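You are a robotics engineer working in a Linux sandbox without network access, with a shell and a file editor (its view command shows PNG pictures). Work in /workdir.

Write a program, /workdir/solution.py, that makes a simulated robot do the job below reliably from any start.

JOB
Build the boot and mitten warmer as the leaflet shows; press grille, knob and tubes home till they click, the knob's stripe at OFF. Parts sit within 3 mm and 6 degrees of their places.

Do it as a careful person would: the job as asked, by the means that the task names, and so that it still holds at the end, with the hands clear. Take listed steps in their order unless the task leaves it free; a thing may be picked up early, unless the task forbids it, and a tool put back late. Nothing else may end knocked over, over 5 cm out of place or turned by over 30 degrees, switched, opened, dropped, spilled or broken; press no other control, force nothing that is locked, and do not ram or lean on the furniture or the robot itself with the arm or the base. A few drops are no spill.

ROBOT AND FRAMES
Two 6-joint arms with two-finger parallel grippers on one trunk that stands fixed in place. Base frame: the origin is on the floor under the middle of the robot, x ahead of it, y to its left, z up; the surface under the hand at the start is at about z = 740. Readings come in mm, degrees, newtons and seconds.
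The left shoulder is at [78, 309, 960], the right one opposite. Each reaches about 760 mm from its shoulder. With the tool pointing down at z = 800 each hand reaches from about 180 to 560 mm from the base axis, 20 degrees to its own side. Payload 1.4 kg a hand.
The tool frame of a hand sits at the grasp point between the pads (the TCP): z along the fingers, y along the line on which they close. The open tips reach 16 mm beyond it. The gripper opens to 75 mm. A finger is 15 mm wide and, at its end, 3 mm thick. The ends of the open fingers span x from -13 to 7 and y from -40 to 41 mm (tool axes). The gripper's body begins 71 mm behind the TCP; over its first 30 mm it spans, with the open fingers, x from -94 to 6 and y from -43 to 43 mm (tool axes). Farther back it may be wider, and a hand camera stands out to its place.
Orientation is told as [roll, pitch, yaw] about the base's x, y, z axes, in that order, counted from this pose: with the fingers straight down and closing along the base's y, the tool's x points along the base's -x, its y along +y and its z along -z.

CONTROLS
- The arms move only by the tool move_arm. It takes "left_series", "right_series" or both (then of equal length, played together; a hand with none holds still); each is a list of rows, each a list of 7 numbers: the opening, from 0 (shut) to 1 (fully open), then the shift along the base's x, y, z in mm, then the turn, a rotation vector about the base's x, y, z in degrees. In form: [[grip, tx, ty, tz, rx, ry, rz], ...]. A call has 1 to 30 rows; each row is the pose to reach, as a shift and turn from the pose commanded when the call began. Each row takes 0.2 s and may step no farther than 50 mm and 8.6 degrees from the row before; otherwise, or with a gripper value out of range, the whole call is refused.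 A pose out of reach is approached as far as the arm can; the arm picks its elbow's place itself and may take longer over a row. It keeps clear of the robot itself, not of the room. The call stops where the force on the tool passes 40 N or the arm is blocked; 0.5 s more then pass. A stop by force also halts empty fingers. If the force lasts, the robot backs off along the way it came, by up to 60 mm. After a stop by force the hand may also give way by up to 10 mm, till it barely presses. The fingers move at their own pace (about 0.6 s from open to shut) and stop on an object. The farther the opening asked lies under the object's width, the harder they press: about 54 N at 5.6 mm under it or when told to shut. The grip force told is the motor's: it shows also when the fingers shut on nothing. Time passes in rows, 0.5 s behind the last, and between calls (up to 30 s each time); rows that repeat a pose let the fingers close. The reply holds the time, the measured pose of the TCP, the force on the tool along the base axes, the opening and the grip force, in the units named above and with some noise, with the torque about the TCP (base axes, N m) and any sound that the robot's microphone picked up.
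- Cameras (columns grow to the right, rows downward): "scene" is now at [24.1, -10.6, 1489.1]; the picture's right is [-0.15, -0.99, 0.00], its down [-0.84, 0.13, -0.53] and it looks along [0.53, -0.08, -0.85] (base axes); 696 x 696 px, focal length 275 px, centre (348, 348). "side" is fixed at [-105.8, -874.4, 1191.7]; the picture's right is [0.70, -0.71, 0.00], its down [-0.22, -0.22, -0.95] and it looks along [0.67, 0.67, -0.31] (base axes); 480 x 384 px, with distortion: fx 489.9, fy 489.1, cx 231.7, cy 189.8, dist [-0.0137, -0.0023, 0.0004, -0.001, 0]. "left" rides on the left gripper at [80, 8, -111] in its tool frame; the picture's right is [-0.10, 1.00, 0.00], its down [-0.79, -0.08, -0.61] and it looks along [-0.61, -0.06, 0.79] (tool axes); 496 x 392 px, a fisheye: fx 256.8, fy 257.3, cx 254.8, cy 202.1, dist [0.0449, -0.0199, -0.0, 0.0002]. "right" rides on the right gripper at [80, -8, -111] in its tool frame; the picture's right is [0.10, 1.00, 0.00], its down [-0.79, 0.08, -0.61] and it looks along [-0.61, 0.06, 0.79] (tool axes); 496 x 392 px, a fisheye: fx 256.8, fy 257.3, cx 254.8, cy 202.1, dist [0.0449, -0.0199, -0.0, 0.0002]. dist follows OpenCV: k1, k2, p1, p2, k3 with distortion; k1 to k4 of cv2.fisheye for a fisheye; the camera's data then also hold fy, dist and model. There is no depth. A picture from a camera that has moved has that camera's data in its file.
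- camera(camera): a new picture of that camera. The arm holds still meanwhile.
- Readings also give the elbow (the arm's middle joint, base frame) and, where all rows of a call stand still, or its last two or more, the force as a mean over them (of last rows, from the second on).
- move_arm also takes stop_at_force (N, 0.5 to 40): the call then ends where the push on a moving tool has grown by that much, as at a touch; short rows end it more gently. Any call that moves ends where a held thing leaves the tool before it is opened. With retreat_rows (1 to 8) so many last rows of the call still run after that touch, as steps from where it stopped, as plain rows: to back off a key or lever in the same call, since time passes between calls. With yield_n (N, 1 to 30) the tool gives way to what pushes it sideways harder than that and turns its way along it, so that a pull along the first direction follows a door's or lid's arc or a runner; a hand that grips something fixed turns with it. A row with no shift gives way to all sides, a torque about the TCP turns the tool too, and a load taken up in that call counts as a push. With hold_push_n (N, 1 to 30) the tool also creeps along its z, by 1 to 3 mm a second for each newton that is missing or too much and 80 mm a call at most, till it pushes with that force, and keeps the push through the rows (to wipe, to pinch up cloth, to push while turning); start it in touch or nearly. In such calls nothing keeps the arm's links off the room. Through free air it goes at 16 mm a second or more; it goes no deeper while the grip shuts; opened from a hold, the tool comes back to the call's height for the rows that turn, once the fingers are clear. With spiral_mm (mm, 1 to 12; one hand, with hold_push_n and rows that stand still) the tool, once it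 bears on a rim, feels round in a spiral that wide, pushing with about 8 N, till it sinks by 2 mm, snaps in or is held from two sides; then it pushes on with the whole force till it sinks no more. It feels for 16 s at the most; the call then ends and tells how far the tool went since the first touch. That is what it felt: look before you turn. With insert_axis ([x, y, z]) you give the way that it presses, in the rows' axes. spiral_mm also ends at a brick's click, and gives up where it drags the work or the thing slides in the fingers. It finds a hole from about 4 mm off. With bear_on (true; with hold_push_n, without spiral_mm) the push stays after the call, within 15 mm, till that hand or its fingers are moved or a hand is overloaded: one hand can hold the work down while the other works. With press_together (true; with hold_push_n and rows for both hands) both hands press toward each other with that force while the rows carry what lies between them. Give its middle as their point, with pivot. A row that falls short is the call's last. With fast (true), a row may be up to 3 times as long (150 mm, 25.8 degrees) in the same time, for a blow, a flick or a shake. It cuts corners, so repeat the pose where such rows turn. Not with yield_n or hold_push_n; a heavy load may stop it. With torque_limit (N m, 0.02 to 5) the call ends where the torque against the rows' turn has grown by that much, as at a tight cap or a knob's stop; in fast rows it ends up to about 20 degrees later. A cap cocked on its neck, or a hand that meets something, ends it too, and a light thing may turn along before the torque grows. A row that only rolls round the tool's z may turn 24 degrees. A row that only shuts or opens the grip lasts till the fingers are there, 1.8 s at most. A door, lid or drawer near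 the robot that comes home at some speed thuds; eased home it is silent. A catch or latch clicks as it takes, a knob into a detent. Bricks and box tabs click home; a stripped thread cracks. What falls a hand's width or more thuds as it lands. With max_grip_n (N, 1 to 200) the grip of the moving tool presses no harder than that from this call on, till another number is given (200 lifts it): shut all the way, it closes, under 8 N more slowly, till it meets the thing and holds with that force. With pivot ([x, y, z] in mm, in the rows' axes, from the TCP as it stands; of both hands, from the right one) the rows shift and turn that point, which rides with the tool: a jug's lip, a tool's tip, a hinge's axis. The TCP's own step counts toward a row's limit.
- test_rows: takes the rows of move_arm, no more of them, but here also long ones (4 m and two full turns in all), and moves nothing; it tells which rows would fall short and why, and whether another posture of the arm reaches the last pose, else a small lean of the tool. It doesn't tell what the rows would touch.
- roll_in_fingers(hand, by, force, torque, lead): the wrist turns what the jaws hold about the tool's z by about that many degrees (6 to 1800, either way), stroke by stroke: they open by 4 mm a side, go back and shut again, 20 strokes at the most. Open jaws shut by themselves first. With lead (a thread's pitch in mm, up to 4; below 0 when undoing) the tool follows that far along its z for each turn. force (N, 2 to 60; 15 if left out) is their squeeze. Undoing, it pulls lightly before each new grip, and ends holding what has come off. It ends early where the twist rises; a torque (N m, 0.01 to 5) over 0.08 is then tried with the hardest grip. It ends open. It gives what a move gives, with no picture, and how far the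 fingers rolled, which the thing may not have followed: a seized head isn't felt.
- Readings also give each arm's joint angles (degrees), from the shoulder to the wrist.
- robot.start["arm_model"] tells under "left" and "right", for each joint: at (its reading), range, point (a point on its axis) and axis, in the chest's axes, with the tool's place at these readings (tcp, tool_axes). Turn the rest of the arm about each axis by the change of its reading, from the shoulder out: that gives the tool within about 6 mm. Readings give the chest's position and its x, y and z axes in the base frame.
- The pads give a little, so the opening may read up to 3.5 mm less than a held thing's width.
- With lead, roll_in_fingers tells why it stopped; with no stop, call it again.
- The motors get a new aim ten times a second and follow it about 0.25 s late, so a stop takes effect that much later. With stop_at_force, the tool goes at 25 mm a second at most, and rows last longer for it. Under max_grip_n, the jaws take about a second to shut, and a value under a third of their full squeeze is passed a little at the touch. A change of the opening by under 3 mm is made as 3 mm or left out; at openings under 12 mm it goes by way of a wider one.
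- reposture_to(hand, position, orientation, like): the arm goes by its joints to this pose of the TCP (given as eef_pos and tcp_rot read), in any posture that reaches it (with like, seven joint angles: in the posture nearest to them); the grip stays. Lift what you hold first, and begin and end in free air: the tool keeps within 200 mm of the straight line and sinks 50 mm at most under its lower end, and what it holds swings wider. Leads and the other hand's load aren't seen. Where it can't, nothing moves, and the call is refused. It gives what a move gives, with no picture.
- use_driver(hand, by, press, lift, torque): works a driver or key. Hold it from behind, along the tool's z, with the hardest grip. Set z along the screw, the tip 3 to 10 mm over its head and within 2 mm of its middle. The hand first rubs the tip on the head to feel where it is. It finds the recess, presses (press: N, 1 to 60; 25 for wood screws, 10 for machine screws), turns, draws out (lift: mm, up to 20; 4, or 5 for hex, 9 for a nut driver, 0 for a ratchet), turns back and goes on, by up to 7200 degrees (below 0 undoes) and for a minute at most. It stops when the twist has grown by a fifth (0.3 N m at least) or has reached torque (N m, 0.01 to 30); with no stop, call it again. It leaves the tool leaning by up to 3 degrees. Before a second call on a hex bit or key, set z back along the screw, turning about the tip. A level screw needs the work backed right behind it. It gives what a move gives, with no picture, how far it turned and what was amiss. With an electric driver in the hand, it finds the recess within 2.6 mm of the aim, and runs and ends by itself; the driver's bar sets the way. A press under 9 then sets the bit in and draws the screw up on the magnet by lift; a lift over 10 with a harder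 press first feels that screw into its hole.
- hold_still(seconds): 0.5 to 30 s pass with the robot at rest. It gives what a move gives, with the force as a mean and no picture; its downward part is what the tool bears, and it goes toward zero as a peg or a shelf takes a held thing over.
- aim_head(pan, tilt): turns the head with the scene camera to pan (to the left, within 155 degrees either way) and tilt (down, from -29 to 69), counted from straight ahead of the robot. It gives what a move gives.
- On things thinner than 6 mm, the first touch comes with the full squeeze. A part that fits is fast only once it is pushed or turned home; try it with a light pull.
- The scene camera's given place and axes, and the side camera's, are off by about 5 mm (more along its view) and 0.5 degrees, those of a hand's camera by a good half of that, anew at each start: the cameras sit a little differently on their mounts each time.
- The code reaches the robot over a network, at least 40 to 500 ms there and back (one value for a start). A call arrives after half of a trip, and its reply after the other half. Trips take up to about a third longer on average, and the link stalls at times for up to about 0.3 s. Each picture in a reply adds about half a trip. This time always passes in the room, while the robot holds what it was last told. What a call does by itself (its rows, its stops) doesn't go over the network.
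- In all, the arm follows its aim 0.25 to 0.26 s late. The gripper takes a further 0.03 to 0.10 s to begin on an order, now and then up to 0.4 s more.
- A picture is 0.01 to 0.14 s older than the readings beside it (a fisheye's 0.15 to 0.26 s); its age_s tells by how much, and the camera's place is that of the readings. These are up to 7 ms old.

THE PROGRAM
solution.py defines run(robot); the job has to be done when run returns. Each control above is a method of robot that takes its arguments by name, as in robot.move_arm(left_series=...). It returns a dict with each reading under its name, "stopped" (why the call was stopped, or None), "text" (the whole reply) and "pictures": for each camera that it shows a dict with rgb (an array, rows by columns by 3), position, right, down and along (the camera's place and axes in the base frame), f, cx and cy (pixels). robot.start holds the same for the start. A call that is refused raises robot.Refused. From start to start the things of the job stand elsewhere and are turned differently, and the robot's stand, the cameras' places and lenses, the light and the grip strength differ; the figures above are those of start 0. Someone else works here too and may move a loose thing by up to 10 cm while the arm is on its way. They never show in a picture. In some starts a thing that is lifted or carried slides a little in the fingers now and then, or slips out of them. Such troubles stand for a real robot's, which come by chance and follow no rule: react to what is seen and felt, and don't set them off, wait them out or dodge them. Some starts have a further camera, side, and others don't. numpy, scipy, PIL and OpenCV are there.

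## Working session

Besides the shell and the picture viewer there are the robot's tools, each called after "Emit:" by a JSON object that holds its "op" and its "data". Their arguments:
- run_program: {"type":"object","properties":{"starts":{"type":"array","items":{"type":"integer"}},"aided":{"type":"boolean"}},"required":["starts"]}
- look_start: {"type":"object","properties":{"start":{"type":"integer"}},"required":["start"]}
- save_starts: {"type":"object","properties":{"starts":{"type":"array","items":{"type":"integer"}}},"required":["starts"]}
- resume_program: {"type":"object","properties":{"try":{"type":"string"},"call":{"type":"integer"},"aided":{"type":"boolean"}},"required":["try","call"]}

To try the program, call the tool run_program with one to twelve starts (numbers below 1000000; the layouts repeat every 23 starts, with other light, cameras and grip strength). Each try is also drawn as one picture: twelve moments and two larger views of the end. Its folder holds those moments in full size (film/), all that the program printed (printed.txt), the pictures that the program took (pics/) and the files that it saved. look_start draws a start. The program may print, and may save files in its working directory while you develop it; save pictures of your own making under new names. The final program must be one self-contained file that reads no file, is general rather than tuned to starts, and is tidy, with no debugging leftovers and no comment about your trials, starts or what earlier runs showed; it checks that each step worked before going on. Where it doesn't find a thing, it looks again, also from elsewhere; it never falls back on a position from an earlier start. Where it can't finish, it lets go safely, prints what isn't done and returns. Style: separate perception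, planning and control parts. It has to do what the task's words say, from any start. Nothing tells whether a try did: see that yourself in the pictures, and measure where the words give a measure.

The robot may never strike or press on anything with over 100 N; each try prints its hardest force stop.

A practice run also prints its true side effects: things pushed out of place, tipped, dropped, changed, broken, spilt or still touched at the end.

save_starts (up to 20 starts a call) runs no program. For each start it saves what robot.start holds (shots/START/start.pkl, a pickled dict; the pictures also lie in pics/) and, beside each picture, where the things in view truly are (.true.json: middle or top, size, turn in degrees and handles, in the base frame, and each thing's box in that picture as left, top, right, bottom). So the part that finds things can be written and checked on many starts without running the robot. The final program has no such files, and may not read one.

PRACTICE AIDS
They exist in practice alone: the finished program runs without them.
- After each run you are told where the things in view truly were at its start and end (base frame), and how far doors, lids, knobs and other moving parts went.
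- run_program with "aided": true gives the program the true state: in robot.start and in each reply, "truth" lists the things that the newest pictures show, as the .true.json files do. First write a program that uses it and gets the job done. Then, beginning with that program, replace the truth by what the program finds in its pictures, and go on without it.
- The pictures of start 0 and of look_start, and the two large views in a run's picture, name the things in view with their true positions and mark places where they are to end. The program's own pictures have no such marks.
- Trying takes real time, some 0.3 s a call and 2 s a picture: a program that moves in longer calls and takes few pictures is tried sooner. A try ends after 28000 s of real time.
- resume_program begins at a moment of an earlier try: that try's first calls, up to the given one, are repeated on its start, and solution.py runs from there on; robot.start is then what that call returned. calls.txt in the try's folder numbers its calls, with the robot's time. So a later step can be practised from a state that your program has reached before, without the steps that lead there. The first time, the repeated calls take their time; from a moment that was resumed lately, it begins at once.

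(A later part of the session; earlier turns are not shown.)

```bash
cd /workdir; ls; ls dev src runs; cat src/a_geometry.py src/b_robot.py
```

```text
cal.pkl
cal2.pkl
dev
montage.py
pics
runs
shots
solution.py
src
start0
t1.py
t10.py
t11.py
t12.py
t2.py
t3.py
t4.py
t5.py
t6.py
t7.py
t8.py
t9.py
view
dev:
__pycache__
basefit.py
crop.py
errmodel.py
kin.py
sheet.py
vis.py

runs:
003_start21
004_start21
004_start8
005_start21
006_start21
007_start21
008_start21

src:
a_geometry.py
b_robot.py
"""Builds the boot and mitten warmer with a two-armed robot.

Parts of this file: geometry, the models of robot and kit, calibration, perception,
planning, control, and the job itself.  Lengths are in mm, angles in radians unless a
name says degrees, and a pose is a 4 x 4 matrix.
"""
import itertools
from dataclasses import dataclass, field

import cv2
import numpy as np
from scipy.spatial.transform import Rotation

# ======================================================================================
# Geometry
# ======================================================================================

UP = np.array([0.0, 0.0, 1.0])
DEG = np.pi / 180


def unit(v):
    v = np.asarray(v, float)
    return v / (np.linalg.norm(v, axis=-1, keepdims=True) + 1e-12)


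def turn(axis, angle):
    """Poses that turn about coordinate axis 0, 1 or 2; the angle may be an array."""
    angle = np.asarray(angle, float)
    i, j = (axis + 1) % 3, (axis + 2) % 3
    T = np.zeros(angle.shape + (4, 4))
    T[..., axis, axis] = T[..., 3, 3] = 1
    T[..., i, i] = T[..., j, j] = np.cos(angle)
    T[..., j, i] = np.sin(angle)
    T[..., i, j] = -np.sin(angle)
    return T


def shift(x, y=None, z=None):
    """Poses that shift by a vector, or by three (arrays of) coordinates."""
    v = np.asarray(x, float) if y is None else np.stack(np.broadcast_arrays(x, y, z), -1)
    T = np.zeros(v.shape[:-1] + (4, 4)) + np.eye(4)
    T[..., :3, 3] = v
    return T


def twist(x):
    """Poses from six numbers: a shift and a rotation vector."""
    x = np.asarray(x, float)
    T = shift(x[..., :3])
    turns = Rotation.from_rotvec(x[..., 3:].reshape(-1, 3)).as_matrix()
    T[..., :3, :3] = turns.reshape(x.shape[:-1] + (3, 3))
    return T


def untwist(T):
    turns = Rotation.from_matrix(T[..., :3, :3].reshape(-1, 3, 3)).as_rotvec()
    return np.concatenate([T[..., :3, 3], turns.reshape(T.shape[:-2] + (3,))], -1)


def inverse(T):
    out = np.zeros_like(T)
    out[..., :3, :3] = np.swapaxes(T[..., :3, :3], -1, -2)
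    out[..., :3, 3] = -(out[..., :3, :3] @ T[..., :3, 3:])[..., 0]
    out[..., 3, 3] = 1
    return out


def apply(T, points):
    """Points (..., M, 3) moved by poses (..., 4, 4)."""
    return np.asarray(points, float) @ np.swapaxes(T[..., :3, :3], -1, -2) + T[..., None, :3, 3]


def origin(T):
    return T[..., :3, 3]


def heading_of(T):
    return np.arctan2(T[..., 1, 0], T[..., 0, 0])


def lean_of(T):
    """The angle between a pose's z axis and the vertical."""
    return np.arccos(np.clip(T[..., 2, 2], -1, 1))


def wrap(angle):
    return (angle + np.pi) % (2 * np.pi) - np.pi


def difference(A, B):
    """The shift and the turn, both in the outer axes, that lead from pose A to pose B."""
    d = untwist(B @ inverse(A))
    d[..., :3] = origin(B) - origin(A)
    return d


def displaced(T, d):
    """Pose T shifted and turned about its own origin, in the outer axes."""
    out = twist(d) @ T
    out[..., :3, 3] = origin(T) + np.asarray(d)[..., :3]
    return out


def between(A, B, shares):
    return displaced(A, np.asarray(shares, float)[:, None] * difference(A, B))


def aligned(T, axis):
    """Pose T turned by the least about its origin so that its z points along an axis."""
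    swing = np.cross(T[:3, 2], unit(axis))
    angle = np.arctan2(np.linalg.norm(swing), T[:3, 2] @ unit(axis))
    about = unit(swing) if np.linalg.norm(swing) > 1e-6 else T[:3, 0]
    return displaced(T, np.r_[0, 0, 0, about * angle])


def grid(*values):
    """All combinations of the values, as one flat array for each argument."""
    return [g.ravel() for g in np.meshgrid(*values, indexing="ij")]


@dataclass
class Solid:
    """A box (three half sizes) or a cylinder along z (radius and half length)."""
    pose: np.ndarray
    half: tuple

    def distance(self, points):
        local = np.abs((points - origin(self.pose)) @ self.pose[:3, :3])
        if len(self.half) == 2:
            local = np.stack([np.hypot(local[..., 0], local[..., 1]), local[..., 2]], -1)
        beyond = local - self.half
        return np.linalg.norm(np.maximum(beyond, 0), axis=-1) + np.minimum(beyond.max(-1), 0)

    def corners(self):
        """Points whose hull is the solid."""
        if len(self.half) == 2:
            a, z = grid(np.arange(20) * np.pi / 10, [-1, 1])
            local = np.c_[self.half[0] * np.cos(a), self.half[0] * np.sin(a), self.half[1] * z]
        else:
            local = np.stack(grid([-1, 1], [-1, 1], [-1, 1]), -1) * self.half
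        return apply(self.pose, local)


def clearance(centres, radii, solids, enough=30.0):
    """The least gap between each set of balls (..., M, 3) and the solids, up to `enough`."""
    radii = np.broadcast_to(radii, centres.shape[:-1]).ravel()
    points = centres.reshape(-1, 3)
    gaps = np.full(len(points), enough)
    lowest = points[:, 2] - radii - enough
    for solid in solids:
        corners = solid.corners()
        low, high = corners.min(0), corners.max(0)
        near = np.flatnonzero(lowest < high[2])
        for k in (0, 1):
            reach = radii[near] + enough + (high[k] - low[k]) / 2
            near = near[np.abs(points[near, k] - (high[k] + low[k]) / 2) < reach]
        if len(near):
            gaps[near] = np.minimum(gaps[near], solid.distance(points[near]) - radii[near])
    return gaps.reshape(centres.shape[:-1]).min(-1)


# ======================================================================================
# Model of the robot
# ======================================================================================

MIRROR = {"left": -1.0, "right": 1.0}
OTHER = {"left": "right", "right": "left"}
JOINT_LOW = np.array([-100, -60, 20, -88, 2, -118]) * DEG
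JOINT_HIGH = np.array([110, 118, 175, 88, 178, 118]) * DEG
STIFFNESS = np.array([80, 80, 80, 10, 10, 10]) * 1000.0      # N mm per radian
SHOULDER_OFFSET, UPPER_ARM, WRIST_LINK = 20.0, 264.0, 74.0
FOREARM = np.array([-60.0, 0.0, 245.0])
WRIST_TO_TOOL = np.array([44.0, 0.0, 166.3])
FULL_OPENING = 75.0
POINTING_DOWN = turn(1, np.pi)
PINCH = np.array([0.0, 0.0, 8.0])           # the spot of the pads that is set on a part
TRUNK = [Solid(shift(0, 0, 1200), (60, 330)), Solid(shift(50, 0, 875), (120, 425, 22))]


def shoulder(side):
    return np.array([60.0, -300.0 * MIRROR[side], 960.0])


def link_frames(side, q):
    """The frames of the six joints and of the tool, for joint angles (..., 6)."""
    s = MIRROR[side]
    frames = [shift(shoulder(side)) @ turn(2, s * q[..., 0])]
    for j, link in ((1, [SHOULDER_OFFSET, 0, 0]), (2, [0, 0, UPPER_ARM]), (3, FOREARM)):
        frames.append(frames[-1] @ shift(link) @ turn(1, q[..., j]))
    frames.append(frames[-1] @ shift(0, 0, WRIST_LINK) @ turn(0, s * (q[..., 4] - np.pi / 2)))
    frames.append(frames[-1] @ turn(2, s * q[..., 5]))
    frames.append(frames[-1] @ shift(WRIST_TO_TOOL))
    return frames


def forward(side, q):
    return link_frames(side, q)[-1]


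def solve_joints(side, T):
    """Joint angles for tool poses; out of reach, the elbow's lies under its limit."""
    s = MIRROR[side]
    wrist = origin(T) - T[..., :3, :3] @ WRIST_TO_TOOL - shoulder(side)
    azimuth = np.arctan2(wrist[..., 1], wrist[..., 0])
    M = turn(2, -azimuth) @ T
    pitch = np.arctan2(M[..., 0, 2], M[..., 2, 2]) % (2 * np.pi)
    u = np.hypot(wrist[..., 0], wrist[..., 1]) - SHOULDER_OFFSET - WRIST_LINK * np.sin(pitch)
    v = wrist[..., 2] - WRIST_LINK * np.cos(pitch)
    fore = np.linalg.norm(FOREARM)
    cosine = (u * u + v * v - UPPER_ARM ** 2 - fore ** 2) / (2 * UPPER_ARM * fore)
    bend = np.arccos(np.clip(cosine, -1, 1))
    lift = np.arctan2(u, v) - np.arctan2(fore * np.sin(bend), UPPER_ARM + fore * np.cos(bend))
    elbow = bend + np.arctan2(-FOREARM[0], FOREARM[2])
    return np.stack([s * azimuth, lift, elbow, pitch - lift - elbow,
                     np.pi / 2 + s * np.arcsin(np.clip(-M[..., 1, 2], -1, 1)),
                     s * np.arctan2(M[..., 1, 0], M[..., 1, 1])], -1)


def joint_margin(q):
    """How many degrees the joints are from their limits; a nearly straight elbow counts less."""
    room = np.minimum(q - JOINT_LOW, JOINT_HIGH - q) / DEG
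    room[..., 2] = np.minimum(room[..., 2], ((q[..., 2] - JOINT_LOW[2]) / DEG - 2) / 2)
    return room.min(-1)


def joint_axes(side, frames):
    s = MIRROR[side]
    return [sign * frames[j][..., :3, axis]
            for j, (axis, sign) in enumerate(((2, s), (1, 1), (1, 1), (1, 1), (0, s), (2, s)))]


def joint_torques(side, q, force, point):
    """The joint torques (N mm) with which the hand exerts a force at a point."""
    frames = link_frames(side, q)
    return np.array([axis @ np.cross(point - origin(frames[j]), force)
                     for j, axis in enumerate(joint_axes(side, frames))])


def gravity_torques(side, q):
    """Roughly the torques (N m) that the arm's own weight puts on its joints."""
    frames = link_frames(side, q)
    masses = ((1.3, 1, (0, 0, 132)), (1.0, 2, (-30, 0, 122)), (0.45, 3, (0, 0, 37)),
              (0.37, 4, (0, 0, 0)), (0.73, 5, (15, 0, 82)))
    torques = np.zeros(q.shape)
    for j, axis in enumerate(joint_axes(side, frames)):
        for mass, link, centre in masses:
            if link >= j:
                lever = apply(frames[link], [centre])[..., 0, :] - origin(frames[j])
                torques[..., j] += (axis * np.cross(lever, -0.00981 * mass * UP)).sum(-1)
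    return torques


def tool_pose(heading, tilt):
    """The tool at the origin, its fingers leaning from straight down towards a heading."""
    return turn(2, heading) @ turn(1, -np.asarray(tilt, float)) @ POINTING_DOWN


def finger_thickness(z):
    return np.interp(z, [-50, 16], [25, 3])


def finger_balls():
    """Balls (x, y, z, radius) that fill a finger, y counted outwards from its pad."""
    balls = []
    for z in (14.5, 11, 6, 0, -7, -15, -24, -35, -48, -61):
        r = min(finger_thickness(z) / 2, 12)
        back = np.interp(z, [-58, -36, 8, 16], [-94, -50, -14, -7])
        count = int(np.ceil((7 - back - 2 * r) / max(1.6 * r, 5))) + 1
        balls += [(x, r, z, r) for x in np.linspace(back + r, 7 - r, count)]
    return np.array(balls)


FINGER_BALLS = finger_balls()


def hand_balls(side, opening):
    """Centres, in the tool frame, and radii of balls that fill the hand and its camera."""
    beside = -8 * MIRROR[side]
    balls = [(x, sign * (y + opening / 2), z, r) for sign in (-1, 1) for x, y, z, r in FINGER_BALLS]
    balls += [(x, y, -80, 13) for x in (-83, -57, -31, -5) for y in (-32, -11, 11, 32)]
    balls += [(-44, 0, z, 32) for z in (-105, -130, -155)] + [(-84, 0, -100, 20)]
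    balls += [(x, beside, -119, 9) for x in (-4, 12, 28, 44, 60)] + [(84, beside, -117, 20)]
    balls = np.array(balls, float)
    return balls[:, :3], balls[:, 3]


LINK_BALLS = (
    (1, [(0, 0, z, 42) for z in (90, 150, 210)] + [(0, 0, 264, 58)]),
    (2, [(-55, 0, z, 40) for z in (10, 60, 110, 160, 205)] + [(-60, 0, 245, 45)]),
    (3, [(-62, 0, 74, 40), (-35, 0, 55, 38), (0, 0, 35, 38), (0, 0, 74, 42)]),
)


def link_balls(side, q):
    """Centres and radii of balls that fill the arm between shoulder and hand."""
    frames = link_frames(side, q)
    centres = [apply(frames[j], np.array(balls)[:, :3]) for j, balls in LINK_BALLS]
    radii = np.array([ball[3] for _, balls in LINK_BALLS for ball in balls], float)
    return np.concatenate(centres, -2), radii


def nominal_camera(side):
    """The hand camera's pose in the tool frame as designed."""
    s = -MIRROR[side]
    axes = np.array([[-0.0973 * s, 0.9953, 0], [-0.787, -0.0766 * s, -0.612],
                     [-0.6095, -0.0595 * s, 0.7905]]).T
    T = shift(80, 8 * s, -111.5)
    T[:3, :3] = Rotation.from_matrix(axes).as_matrix()
    return T
```

```bash
cd /workdir; cat dev/kin.py dev/vis.py dev/basefit.py dev/errmodel.py; cat solution.py
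```

```text
import numpy as np, pickle, time
from scipy.spatial.transform import Rotation as Ro
np.set_printoptions(precision=2,suppress=True,linewidth=200)
def rx(a): c,s=np.cos(a),np.sin(a); return np.array([[1,0,0],[0,c,-s],[0,s,c]])
def ry(a): c,s=np.cos(a),np.sin(a); return np.array([[c,0,s],[0,1,0],[-s,0,c]])
def rz(a): c,s=np.cos(a),np.sin(a); return np.array([[c,-s,0],[s,c,0],[0,0,1]])
VERB=False
DOWN=np.diag([-1.,1,-1])
SG={'left':-1,'right':1}
LO=np.radians([-148,-88,2,-88,2,-118]);HI=np.radians([173,118,175,88,178,118])
def fk(side,q):
    s=SG[side]
    R=rz(s*q[0]);p=np.array([60,-300*s,960.])+R@[20,0,0]
    R=R@ry(q[1]);p=p+R@[0,0,264]
    R=R@ry(q[2]);p=p+R@[-60,0,245]
    R=R@ry(q[3]);p=p+R@[0,0,74]
    R=R@rx(s*(q[4]-np.pi/2))@rz(s*q[5])
    return p+R@[44,0,166.3],R
def ik(side,p,R):
    s=SG[side]
    W=p-R@[44,0,166.3]-np.array([60,-300*s,960.])
    az=np.arctan2(W[1],W[0]);r=np.hypot(W[0],W[1])-20
    M=rz(-az)@R
    b=np.arcsin(np.clip(-M[1,2],-1,1));ph=np.arctan2(M[0,2],M[2,2])%(2*np.pi);c=np.arctan2(M[1,0],M[1,1])
    u=r-74*np.sin(ph);v=W[2]-74*np.cos(ph)
    L2=np.hypot(60,245);off=np.arctan2(60,245)
    ce=(u*u+v*v-264**2-L2**2)/(2*264*L2)
    if abs(ce)>1: return None
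    e=np.arccos(ce)
    q2=np.arctan2(u,v)-np.arctan2(L2*np.sin(e),264+L2*np.cos(e))
    q3=e+off
    return np.array([s*az,q2,q3,ph-q2-q3,np.pi/2+s*b,s*c])
def ok(q,m=0): return q is not None and np.all(q>LO+np.radians(m)) and np.all(q<HI-np.radians(m))
def rpy2R(r): return Ro.from_euler('xyz',r,degrees=True).as_matrix()@DOWN
def R2rpy(R): return Ro.from_matrix(R@DOWN.T).as_euler('xyz',degrees=True)
def ori(yaw,tilt,roll=0):
    return rz(np.radians(yaw))@ry(-np.radians(tilt))@rx(np.radians(roll))@DOWN
def joints(r,side): return np.radians(np.array(r[side+'_joint angles'])[[0,1,3,4,5,6]])
def pose(r,side): return np.array(r[side+'_eef_pos']),rpy2R(r[side+'_tcp_rot'])
class Arm:
    def __init__(s,robot,side,log):
        s.robot=robot;s.side=side;s.log=log
        s.p,s.R=pose(robot.start,side);s.g=1.0;s.last=robot.start
    def rows(s,poses,g=None,**kw):
        if g is not None: s.g=g
        for i in range(0,len(poses),30):
            ch=poses[i:i+30]
            rows=[[s.g,*(p-s.p),*Ro.from_matrix(R@s.R.T).as_rotvec(degrees=True)] for p,R in ch]
            t=time.time()
            r=s.robot.move_arm(**{s.side+'_series':[[float(x) for x in w] for w in rows]},**kw)
            s.last=r
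            s.p,s.R=ch[-1]
            s.log.append(('move',s.side,s.p,s.R,r))
            p,R=pose(r,s.side)
            if VERB: print(s.side,'cmd',s.p,'err',p-s.p,Ro.from_matrix(R@s.R.T).as_rotvec(degrees=True),'F',r[s.side+'_force'],'w',r[s.side+'_width'],r['stopped'],list(r.get('pictures',{})),'t',r['clock'],round(time.time()-t,1))
            if r['stopped']:
                print(r['text']);s.p,s.R=p,R;break
        return r
    def line(s,p,R=None,step=40,g=None,hold=0,**kw):
        R=s.R if R is None else R;p=np.array(p,float)
        w=Ro.from_matrix(R@s.R.T).as_rotvec()
        n=int(max(1,np.ceil(np.linalg.norm(p-s.p)/step),np.ceil(np.degrees(np.linalg.norm(w))/8)))
        return s.rows([(s.p+(p-s.p)*k/n,Ro.from_rotvec(w*k/n).as_matrix()@s.R) for k in range(1,n+1)]+[(p,R)]*hold,g,**kw)
    def goto(s,p,R,g=None,hold=1):
        q0=ik(s.side,s.p,s.R);q1=ik(s.side,np.array(p,float),R)
        if not ok(q1): print('NO IK',p,None if q1 is None else np.degrees(q1));return None
        for n in range(1,200):
            P=[fk(s.side,q0+(q1-q0)*k/n) for k in range(n+1)]
            if all(np.linalg.norm(a[0]-b[0])<45 and Ro.from_matrix(a[1]@b[1].T).magnitude()<np.radians(8.3) for a,b in zip(P,P[1:])):break
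        return s.rows(P[1:]+[P[-1]]*hold,g)
    def shot(s,cam=None):
        t=time.time()
        r=s.robot.camera(camera=cam or s.side);s.log.append(('shot',cam or s.side,s.p,s.R,r));return r
import numpy as np, cv2
from kin import *
def camT(c): return np.array(c['position'],float),np.array([c['right'],c['down'],c['along']],float).T
def proj(c,X):
    x,y,z=X[...,0],X[...,1],X[...,2];fy=c.get('fy',c['f'])
    if c.get('model')=='fisheye':
        r=np.hypot(x,y)+1e-9;t=np.arctan2(r,z);k=c['dist'];t2=t*t
        s=t*(1+t2*(k[0]+t2*(k[1]+t2*(k[2]+t2*k[3]))))/r
    elif c.get('model')=='radial':
        r2=(x*x+y*y)/z/z;k=c['dist'];s=(1+k[0]*r2+k[1]*r2*r2)/z
    else: s=1/z
    return np.stack([c['cx']+c['f']*x*s,c['cy']+fy*y*s],-1)
def rays(c,uv):
    uv=np.asarray(uv,float);x=(uv[...,0]-c['cx'])/c['f'];y=(uv[...,1]-c['cy'])/c.get('fy',c['f'])
    if c.get('model')=='fisheye':
        td=np.hypot(x,y)+1e-12;t=td.copy();k=c['dist']
        for _ in range(8): t2=t*t;t=td/(1+t2*(k[0]+t2*(k[1]+t2*(k[2]+t2*k[3]))))
        return np.stack([x/td*np.sin(t),y/td*np.sin(t),np.cos(t)],-1)
    d=np.stack([x,y,np.ones_like(x)],-1);return d/np.linalg.norm(d,axis=-1,keepdims=True)
def samp(im,uv):
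    sh=uv.shape[:-1];m=uv.reshape(-1,1,2).astype(np.float32)
    out=np.concatenate([cv2.remap(im,m[i:i+30000],None,cv2.INTER_LINEAR,borderMode=cv2.BORDER_REPLICATE) for i in range(0,len(m),30000)])
    return out.reshape(sh+im.shape[2:])
def loadlog(f):
    log=pickle.load(open(f,'rb'));last=None;out=[]
    for kind,side,p,R,r in log:
        if kind in('move','start'): prev=last;last=r
        else: out.append((side,r['pictures'][side],last,prev))
    return out
from vis import *
from scipy.optimize import least_squares
GEO0=np.array([-112,38,16.5,-37,38,16.5,37,38,16.5,112,38,16.5,-95,-35,25,-19,-36,13.5,37,-36,13.5,150,75.])
def model(geo):
    P=[];T=[]
    for x,y,r in geo[:21].reshape(7,3):
        a=np.arange(48)*2*np.pi/48
        P.append(np.c_[x+r*np.cos(a),y+r*np.sin(a),0*a]);T.append(np.c_[-np.cos(a),-np.sin(a),0*a])
    hx,hy=geo[21:23]
    for s in(-1,1):
        t=np.linspace(-.97,.97,50);P.append(np.c_[t*hx,0*t+s*hy,0*t]);T.append(np.c_[0*t,0*t+s,0*t])
        t=np.linspace(-.95,.95,25);P.append(np.c_[0*t+s*hx,t*hy,0*t]);T.append(np.c_[0*t+s,0*t,0*t])
    return np.vstack(P),np.vstack(T)
def pn(c,P,N,R,t):
    uv=proj(c,P@R.T+t);T=np.cross(N,[0,0,1.])
    d=proj(c,(P+.1*T)@R.T+t)-uv;n=np.c_[d[:,1],-d[:,0]];n/=np.linalg.norm(n,axis=1)[:,None]+1e-12
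    n*=np.sign(((proj(c,(P+.1*N)@R.T+t)-uv)*n).sum(1))[:,None]
    return uv,n
def edges(gray,uv,n,K,mask):
    s=np.arange(-K-1.5,K+1.6,.5);pr=samp(gray,uv[:,None]+s[None,:,None]*n[:,None])
    d=(pr[:,:-2]-pr[:,2:]);s=s[1:-1]
    w=d*np.exp(-.5*(s/K)**2)
    k=np.clip(w[:,2:-2].argmax(1)+2,2,len(s)-3);i=np.arange(len(k))
    a,b,cc=d[i,k-2],d[i,k],d[i,k+2]
    off=s[k]+np.clip((a-cc)/(2*(a-2*b+cc)-1e-9),-1,1)
    e=uv+off[:,None]*n
    good=(b>8)&(samp(mask,e)<.01)&(samp(mask,uv)<.01)
    return e,good
def fit(c,R,t,geo,mask,pivot,coarse=True):
    P,N=model(geo);rgb=c['rgb'].astype(np.float32);gray=cv2.GaussianBlur(rgb.mean(2),(0,0),.6)
    if coarse:
        g=cv2.GaussianBlur(rgb.min(2),(0,0),2.);best=None
        Pi,Po=(P-3*N)[::2],(P+3*N)[::2];m=1-mask
        for span,st in((6,1.5),(1.5,.5)):
            a=np.radians(np.arange(-span,span+.01,st));W=np.stack(np.meshgrid(a,a,a),-1).reshape(-1,3)
            Q=Ro.from_rotvec(W).as_matrix()
            ui=proj(c,np.einsum('kij,nj->kni',Q,Pi@R.T+t-pivot)+pivot);uo=proj(c,np.einsum('kij,nj->kni',Q,Po@R.T+t-pivot)+pivot)
            sc=(np.clip(samp(g,ui)-samp(g,uo),-40,40)*samp(m,ui)*samp(m,uo)).sum(1);k=sc.argmax()
            R=Q[k]@R;t=Q[k]@(t-pivot)+pivot
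    for K in(7,5,3,2,2):
        uv,n=pn(c,P,N,R,t);e,good=edges(gray,uv,n,K,mask)
        def res(x): return ((proj(c,P[good]@(Ro.from_rotvec(x[:3]).as_matrix()@R).T+t+x[3:])-e[good])*n[good]).sum(1)
        o=least_squares(res,np.zeros(6),loss='cauchy',f_scale=K/6,x_scale=[.01]*3+[1]*3)
        R=Ro.from_rotvec(o.x[:3]).as_matrix()@R;t=t+o.x[3:]
    return R,t,e,n,good,o.fun
from vis import *
from scipy.optimize import least_squares
def camnom(side):
    s=-SG[side]
    R=np.array([[-.0973*s,.9953,0],[-.787,-.0766*s,-.612],[-.6095,-.0595*s,.7905]]).T
    U,_,V=np.linalg.svd(R);return np.array([80,8*s,-111.5]),U@V
def chain(side,q):
    s=SG[side];P=[];A=[]
    R=rz(s*q[0]);p=np.array([60,-300*s,960.]);P.append(p);A.append(np.array([0,0,s]));p=p+R@[20,0,0]
    for k,d in((1,[0,0,264]),(2,[-60,0,245]),(3,[0,0,74])):
        P.append(p);A.append(R[:,1]);R=R@ry(q[k]);p=p+R@d
    P.append(p);A.append(s*R[:,0]);R=R@rx(s*(q[4]-np.pi/2));P.append(p);A.append(s*R[:,2]);R=R@rz(s*q[5])
    return np.array(P),np.array(A),p+R@[44,0,166.3],R
def gravity(side,q):
    P,A,t,R=chain(side,q)
    M=[(1.3,(P[1]+P[2])/2,1),(1.0,(P[2]+P[3])/2,2),(.45,(P[3]+P[4])/2,3),(.37,P[4],4),(.65,P[4]+R@[3,0,85],5),(.08,t+R@[70,0,-111],5)]
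    return np.array([sum(A[j]@np.cross(c-P[j],[0,0,-9.81*m]) for m,c,l in M if l>=j) for j in range(6)])/1000
import sys; sys.path.insert(0,'/workdir/dev')
from errmodel import *
def run(robot):
    log=[('start',None,None,None,robot.start)]
    A={s:Arm(robot,s,log) for s in SG}
    for side,c,hd,z,back in(('right',(411,-456),-40,775,40),('right',(368,-208),20,775,30),('right',(458,-214),-5,800,45),('left',(366,358),0,772,45),('left',(366,245),-10,772,40)):
        a=A[side];h=np.array([np.cos(np.radians(hd)),np.sin(np.radians(hd)),0])
        for tilt in (52,48,44,40):
            p=np.array([*c,z])-back*h
            if ok(ik(side,p,ori(hd,tilt)),2):break
        print(side,c,tilt,np.degrees(ik(side,p,ori(hd,tilt))))
        a.goto(p+[60,0,130],ori(hd,tilt));a.line(p+[0,0,70]);a.line(p,step=20,hold=1);a.shot();a.line(p+[0,0,70]);a.line(p+[60,0,130])
    pickle.dump(log,open('log.pkl','wb'))
```

View /workdir/start0/pics/000_scene.png

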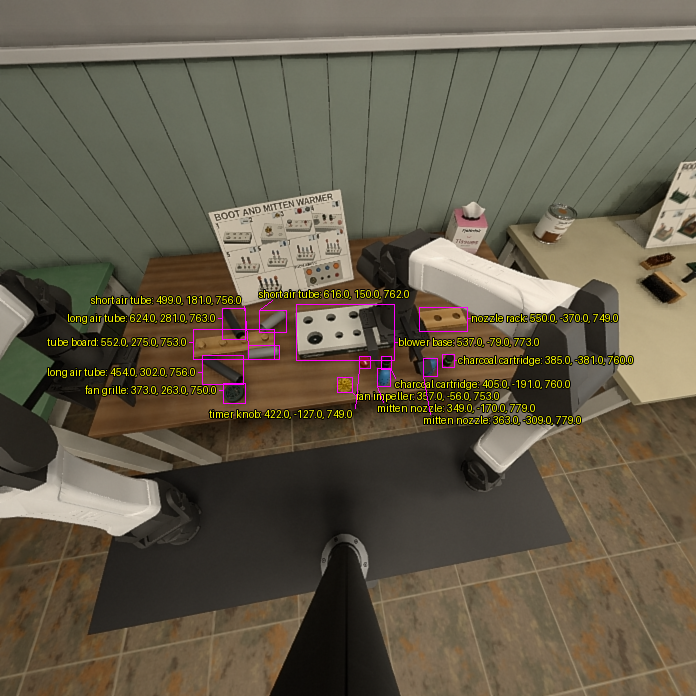

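```bash
cd /workdir; cat t7.py t10.py t11.py t12.py; ls shots/0 shots/0/pics; cat shots/0/pics/000_scene.true.json | head -c 3000; ls view runs/003_start21/pics
```

```text
import sys; sys.path.insert(0,'dev')
from errmodel import *
D=pickle.load(open('cal2.pkl','rb'))
names=['off']*6+['cam']*6+['base']*4+['scale']+['comp']*6+['back']*6+['mount']*6+['gsign']*6+['tool']*0
for use in (['off','cam','base','scale'],['off','cam','base','scale','comp'],['off','cam','base','scale','comp','back'],['off','cam','base','scale','comp','gsign'],names):
  print(set(use))
  for k in range(4):
    S=D[k*26:k*26+26];side=S[0]['side'];pc,Rc=camnom(side)
    Q=[joints(o['last'],side) for o in S];G=[gravity(side,q) for q in Q];B=[np.sign(q-joints(o['prev'],side)) for q,o in zip(Q,S)]
    sig=np.array([3]*6+[2,2,2,.5,.5,.5]+[.4,.4,.1,.4]+[.01]+[1]*6+[1]*6+[5,5,5,1,1,1]+[1]*6)*np.isin(names,use)
    def res(z):
        x=z*sig;out=[]
        for o,q,g,b in zip(S,Q,G,B):
            p,R=fk(side,q+np.radians(x[:6]+x[17:23]*g+x[23:29]*b+x[35:41]*np.tanh(g/.1)))
            M=Ro.from_rotvec(x[32:35],degrees=True).as_matrix();o0=np.array([60,-300*SG[side],960]);p=M@(p-o0)+o0+x[29:32];R=M@R
            Rb=o['Rb']@rz(np.radians(x[15]));tb=o['tb']+x[12:15]
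            Rt=Rb@o['R'].T;pt=tb-Rt@o['t']*(1+x[16])
            Rm=R@Rc@Ro.from_rotvec(x[9:12],degrees=True).as_matrix();pm=p+R@(pc+x[6:9])
            v=o['t']*(1+x[16])
            out.append(np.r_[(pt+Rt@v-pm-Rm@v)/.5,Ro.from_matrix(Rt@Rm.T).as_rotvec(degrees=True)/.2])
        return np.r_[np.ravel(out),z]
    o=least_squares(res,np.zeros(len(sig)),loss='soft_l1');x=o.x*sig;r=o.fun[:156].reshape(-1,6)*([.5]*3+[.2]*3)
    print(side,'rms',r.std(0),*[f"{n} {x[np.array(names)==n]*(100 if n=='scale' else 1)}" for n in dict.fromkeys(use)])
import pickle,json,glob,time,sys
exec(open('src/a_geometry.py').read()+open('src/b_robot.py').read())
np.set_printoptions(precision=1,suppress=True,linewidth=220)
def truth(i):
    th={}
    for f in glob.glob(f'shots/{i}/pics/*.true.json'):
        for t in json.load(open(f))['things']: th[(t['name'],tuple(t['centre']))]=t
    return list(th.values())
def tpose(t):
    T=shift(t['centre'])@turn(2,t['yaw']*DEG)
    return T@turn(0,t["tilt"]*DEG) if t['tilt'] else T
def solid(t):
    s=t['size'];T=tpose(t)
    if t['name']=='blower base': return Solid(T@shift(0,0,-7),(150,75,26))
    if t['name'] in('tube board','nozzle rack'): return Solid(T@shift(0,0,-7 if t['name']=='tube board' else 0),(125,35,6 if t['name']=='tube board' else 9))
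    return Solid(T,(s[0]/2,s[2]/2))
if __name__=='__main__':
    s=pickle.load(open('shots/0/start.pkl','rb'));c=s['pictures']['scene']
    for t in truth(0):
        if 'tube' in t['name'] and 'air' in t['name']:
            for nm,T in (('y',tpose(t)),('x',shift(t['centre'])@turn(2,t['yaw']*DEG)@turn(0,t['tilt']*DEG))):
                X=(Solid(T,(16,t['size'][2]/2)).corners()-c['position'])@np.array([c['right'],c['down'],c['along']]).T;uv=X[:,:2]/X[:,2:]*c['f']+348
                print(nm,uv.min(0),uv.max(0))
            print(t)
    for u,v in((90,633),(570,540),(118,470),(520,420)):
      for z in (893,):
        d=c['along']+c['right']*(u-c['cx'])/c['f']+c['down']*(v-c['cy'])/c['f'];print(c['position']+d*(z-c['position'][2])/d[2])
from t10 import *
TABLE=Solid(shift(700,0,640),(900,1200,100))
def margin(side,T,opening,solids,lift=35):
    q=solve_joints(side,T);m=np.minimum(joint_margin(q),joint_margin(solve_joints(side,shift(0,0,lift)@T)))
    ok=m>2;out=np.full(len(T),-99.)
    if ok.any():
        c,r=hand_balls(side,opening);g=clearance(apply(T[ok],c),r+np.clip(-c[:,2]*.05,0,5),solids)
        out[ok]=np.minimum(g,m[ok]*2)
    return out
H=np.arange(-180,180,7.5)*DEG;TI=np.arange(-10,71,5)
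K={'fan impeller':(13,19,-21),'fan grille':(56,16,-6),'timer knob':(32,11,1),'charcoal cartridge':(26,32,-20),'short air tube':(32,74,-20),'mitten nozzle':(34,50,53),'long air tube':(32,119,-20),'boot nozzle':(45,44,98)}
PL={'fan impeller':[(-96,-34)],'fan grille':[(-96,-34)],'timer knob':[(108,-35)],'charcoal cartridge':[(-20,-34),(36,-34)],'short air tube':[(-37,38),(37,38)],'mitten nozzle':[(-37,38),(37,38)],'long air tube':[(-112,38),(112,38)],'boot nozzle':[(-112,38),(112,38)]}
for i in range(23):
    th=truth(i);B=[t for t in th if t['name']=='blower base'][0];Tb=tpose(B)@shift(0,0,19)
    sol={id(t):solid(t) for t in th};built=[];line=[];tl=[]
    for name,(w,h,z) in K.items():
        parts=[t for t in th if t['name']==name]
        for t,xy in zip(parts,PL[name]):
            s=sol.pop(id(t));obs=[TABLE,*sol.values(),*built]
            a,b=grid(H,TI*DEG);G=tool_pose(a,b)@shift(-PINCH);res={}
            for side in MIRROR:
                o2=[o for o in obs if o is not sol[id(B)]] if 'impel' in name else obs
                pl=margin(side,shift(origin(Tb@shift(*xy,z+h)))@G,w+12,o2,55).reshape(len(H),-1).max(0)>1.5
                if t['tilt']: pk=np.ones(len(TI),bool)
                else: pk=margin(side,shift(*t['centre'][:2],740+h)@G,w+16,obs).reshape(len(H),-1).max(0)>1.5
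                res[side]=(pk,pl)
            f=lambda m:(min(TI[m],key=lambda v:abs(v-10)) if m.any() else 999)
            d=min(f(p&q) for p,q in res.values())
            if t['tilt']:
                line.append(f"{name[:2]}:L{f(res['left'][1])}/R{f(res['right'][1])}")
                L=t['size'][2];best={}
                sg,u,al,ro,mu=grid([0,1],[-L/2+16,0,L/2-16],np.arange(-40,51,10),[-20,-10,0,10,20],[-35,-20,0,20,35])
                ax=tpose(t)[:3,2];hd=np.arctan2(ax[1],ax[0])
                T=shift(t['centre']+u[:,None]*ax+[0,0,-1])@turn(2,hd+sg*np.pi+mu*DEG)@turn(0,ro*DEG)@tool_pose(0,al*DEG)@shift(-PINCH)
                m=margin('left',T,48,obs)
                k=lambda c:(m[c]>1.5).sum()
                tl.append(f"{k((mu==0)&(ro==0)&(u!=0))}/{k((mu==0)&(u!=0))}/{k(mu==0)}/{k(mu<99)}")
            else: line.append(f"{name.split()[0][:2]+name.split()[1][:2]}:{d}" if d<999 else f"{name.split()[0][:2]+name.split()[1][:2]}:RELAY({min(f(p) for p,q in res.values())},{min(f(q) for p,q in res.values())})")
            built.append(Solid(Tb@shift(*xy,z+t['size'][2]/2),s.half))
    print(i,' '.join(line).replace('999','-'),'| tubes',' '.join(tl))
from t10 import *
TABLE=Solid(shift(700,0,640),(900,1200,100))
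def margin(side,T,opening,solids,lift=15):
    q=solve_joints(side,T);m=np.minimum(joint_margin(q),joint_margin(solve_joints(side,shift(0,0,lift)@T)))
    ok=m>1;out=np.full(len(T),-99.)
    if ok.any():
        c,r=hand_balls(side,opening);g=clearance(apply(T[ok],c),r+np.clip(-c[:,2]*.03,0,3),solids)
        out[ok]=np.minimum(g,m[ok]*2)
    return out
for i in range(23):
    th=truth(i)
    for t in th:
        if not t['tilt']: continue
        gone=['fan grille','fan impeller','timer knob','charcoal cartridge']+(['short air tube','mitten nozzle'] if 'long' in t['name'] else [])
        obs=[TABLE]+[solid(o) for o in th if o is not t and o['name'] not in gone]
        L=t['size'][2]
        sg,u,al,ro,mu,dz=grid([0,1],[-L/2+10,-L/2+20,0,L/2-20,L/2-10],np.arange(-40,51,5),[-30,-20,-10,0,10,20,30],[-40,-30,-15,0,15,30,40],[0,3])
        ax=tpose(t)[:3,2];hd=np.arctan2(ax[1],ax[0])
        T=shift(t['centre']+u[:,None]*ax+dz[:,None]*UP)@turn(2,hd+sg*np.pi+mu*DEG)@turn(0,ro*DEG)@tool_pose(0,al*DEG)@shift(-PINCH)
        s='';bad=True
        for nm,c in (('plain',(mu==0)&(ro==0)),('roll',(mu==0)&(abs(ro)<25)),('mis',mu<99)):
            k=np.flatnonzero(c);m=np.concatenate([margin(sd,T[k],48 if nm!='mis' else 66,obs) for sd in MIRROR]);b=k[m.argmax()%len(k)]
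            s+=f" {nm} {m.max():.1f} n{(m>2).sum()} ({'LR'[m.argmax()//len(k)]} u{u[b]} a{al[b]} r{ro[b]} m{mu[b]})"
            if (m>2).sum()>=8: bad=nm!='plain';break
        v=np.array(t['centre'])-shoulder('left')
        if bad: print(i,t['name'][:5],t['centre'],'d%.0f'%np.hypot(*v[:2]),'ang%.0f'%((hd-np.arctan2(v[1],v[0]))/DEG%180),s)
shots/0:
pics
start.pkl

shots/0/pics:
000_left.json
000_left.png
000_left.true.json
000_right.json
000_right.png
000_right.true.json
000_scene.json
000_scene.png
000_scene.true.json
000_side.json
000_side.png
000_side.true.json
{"time_s": 0.0, "things": [{"name": "blower base", "centre": [537.0, -79.0, 773.0], "size": [300.0, 150.0, 67.0], "yaw": -90.0, "tilt": 0, "foot_top_z": [740.0, 807.0], "box": [296, 304, 394, 360]}, {"name": "fan impeller", "centre": [357.0, -56.0, 753.0], "size": [45.0, 45.0, 26.0], "yaw": -165.0, "tilt": 0, "foot_top_z": [740.0, 766.0], "box": [337, 377, 352, 392]}, {"name": "charcoal cartridge", "centre": [405.0, -191.0, 760.0], "size": [26.0, 26.0, 40.0], "yaw": -70.0, "tilt": 0, "foot_top_z": [740.0, 780.0], "box": [381, 356, 391, 369]}, {"name": "charcoal cartridge", "centre": [385.0, -381.0, 760.0], "size": [26.0, 26.0, 40.0], "yaw": -78.0, "tilt": 0, "foot_top_z": [740.0, 780.0], "box": [442, 354, 454, 367]}, {"name": "boot nozzle", "centre": [626.0, -543.0, 774.0], "size": [46.0, 46.0, 69.0], "yaw": 49.0, "tilt": 0, "foot_top_z": [740.0, 809.0]}, {"name": "mitten nozzle", "centre": [349.0, -170.0, 779.0], "size": [35.0, 35.0, 78.0], "yaw": 169.0, "tilt": 0, "foot_top_z": [740.0, 818.0], "box": [377, 368, 390, 386]}, {"name": "mitten nozzle", "centre": [363.0, -309.0, 779.0], "size": [35.0, 35.0, 78.0], "yaw": -132.0, "tilt": 0, "foot_top_z": [740.0, 818.0], "box": [423, 358, 437, 376]}, {"name": "boot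 nozzle", "centre": [656.0, -292.0, 774.0], "size": [46.0, 46.0, 69.0], "yaw": 177.0, "tilt": 0, "foot_top_z": [740.0, 809.0]}, {"name": "long air tube", "centre": [454.0, 302.0, 756.0], "size": [32.0, 31.0, 135.0], "yaw": 141.0, "tilt": 90, "foot_top_z": [740.0, 771.0], "box": [202, 355, 243, 384]}, {"name": "short air tube", "centre": [499.0, 181.0, 756.0], "size": [32.0, 31.0, 90.0], "yaw": 0.0, "tilt": 90, "foot_top_z": [740.0, 771.0], "box": [248, 345, 279, 359]}, {"name": "short air tube", "centre": [616.0, 150.0, 762.0], "size": [32.0, 31.0, 90.0], "yaw": -134.0, "tilt": 81, "foot_top_z": [738.0, 786.0], "box": [259, 310, 286, 332]}, {"name": "long air tube", "centre": [624.0, 281.0, 763.0], "size": [32.0, 31.0, 135.0], "yaw": -64.0, "tilt": 83, "foot_top_z": [739.0, 787.0], "box": [222, 308, 245, 339]}, {"name": "fan grille", "centre": [373.0, 263.0, 750.0], "size": [56.0, 56.0, 21.0], "yaw": 155.0, "tilt": 0, "foot_top_z": [740.0, 761.0], "box": [223, 383, 245, 403]}, {"name": "timer knob", "centre": [422.0, -127.0, 749.0], "size": [32.0, 32.0, 19.0], "yaw": 102.0, "tilt": 0, "foot_top_z": [740.0, 759.0], "box": [359, 356, 370, 368]}, {"name": "tube board", "centre": [552.0, 275.0, 753.0], "size": [250.0, 70.0, 26.0], "yaw": -89.0, "tilt": 0, "foot_top_z": [740.0, 766.0], "box": [193, 329, 274, 359]}, {"name": "nozzle rack", "centre": [550.0, -370.0, 749.0], "size": [250.0, 70.0, 18.0], "yaw": -90.0, "tilt": 0, "foot_top_z": [740.0, 758.0], "box": [419, 307, 467, 331]}]}runs/003_start21/pics:
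000_left.json
000_left.png
000_right.json
000_right.png
000_scene.json
000_scene.png
000_side.json
000_side.png
001_scene.json
001_scene.png
002_left.json
002_left.png
003_left.json
003_left.png
005_left.json
005_left.png
008_left.json
008_left.png
010_left.json
010_left.png
012_left.json
012_left.png
015_left.json
015_left.png
017_right.json
017_right.png
020_right.json
020_right.png
022_right.json
022_right.png
024_right.json
024_right.png
027_right.json
027_right.png
029_right.json
029_right.png

view:
a.png
b.png
m0.png
m1.png
```

```bash
cd /workdir; cat dev/sheet.py dev/crop.py; python dev/sheet.py view/a.png 3 1 runs/003_start21/pics/0{03,05,08,10}_left.png runs/003_start21/pics/0{17,20,22,24,27}_right.png
```

```text
import sys,cv2,numpy as np
# usage: sheet.py out cols scale files...
out,cols,sc=sys.argv[1],int(sys.argv[2]),float(sys.argv[3])
ims=[]
for f in sys.argv[4:]:
    im=cv2.imread(f)
    if im is None: continue
    if '_left' in f or '_right' in f: im=im[::-1,::-1]
    im=cv2.resize(im,None,fx=sc,fy=sc,interpolation=cv2.INTER_CUBIC if sc>1 else cv2.INTER_AREA)
    cv2.putText(im,f.split('/')[-1][:-4],(5,18),0,0.55,(0,255,255),1);ims.append(im)
h=max(i.shape[0] for i in ims);w=max(i.shape[1] for i in ims)
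S=np.zeros((h*((len(ims)+cols-1)//cols),w*cols,3),np.uint8)
for k,i in enumerate(ims): S[k//cols*h:k//cols*h+i.shape[0],k%cols*w:k%cols*w+i.shape[1]]=i
cv2.imwrite(out,S)
import sys,cv2,numpy as np
# usage: crop.py out cols size (file cx cy half)...   coordinates in the upright picture
out,cols,size=sys.argv[1],int(sys.argv[2]),int(sys.argv[3]);a=sys.argv[4:];ims=[]
for k in range(0,len(a),4):
    f=a[k];cx,cy,h=map(int,a[k+1:k+4]);im=cv2.imread(f)
    if '_left' in f or '_right' in f: im=im[::-1,::-1]
    im=cv2.copyMakeBorder(im,h,h,h,h,0)[cy:cy+2*h,cx:cx+2*h]
    ims.append(cv2.resize(im,(size,size),interpolation=cv2.INTER_CUBIC))
while len(ims)%cols: ims.append(ims[0]*0)
cv2.imwrite(out,np.vstack([np.hstack(ims[i:i+cols]) for i in range(0,len(ims),cols)]))
```

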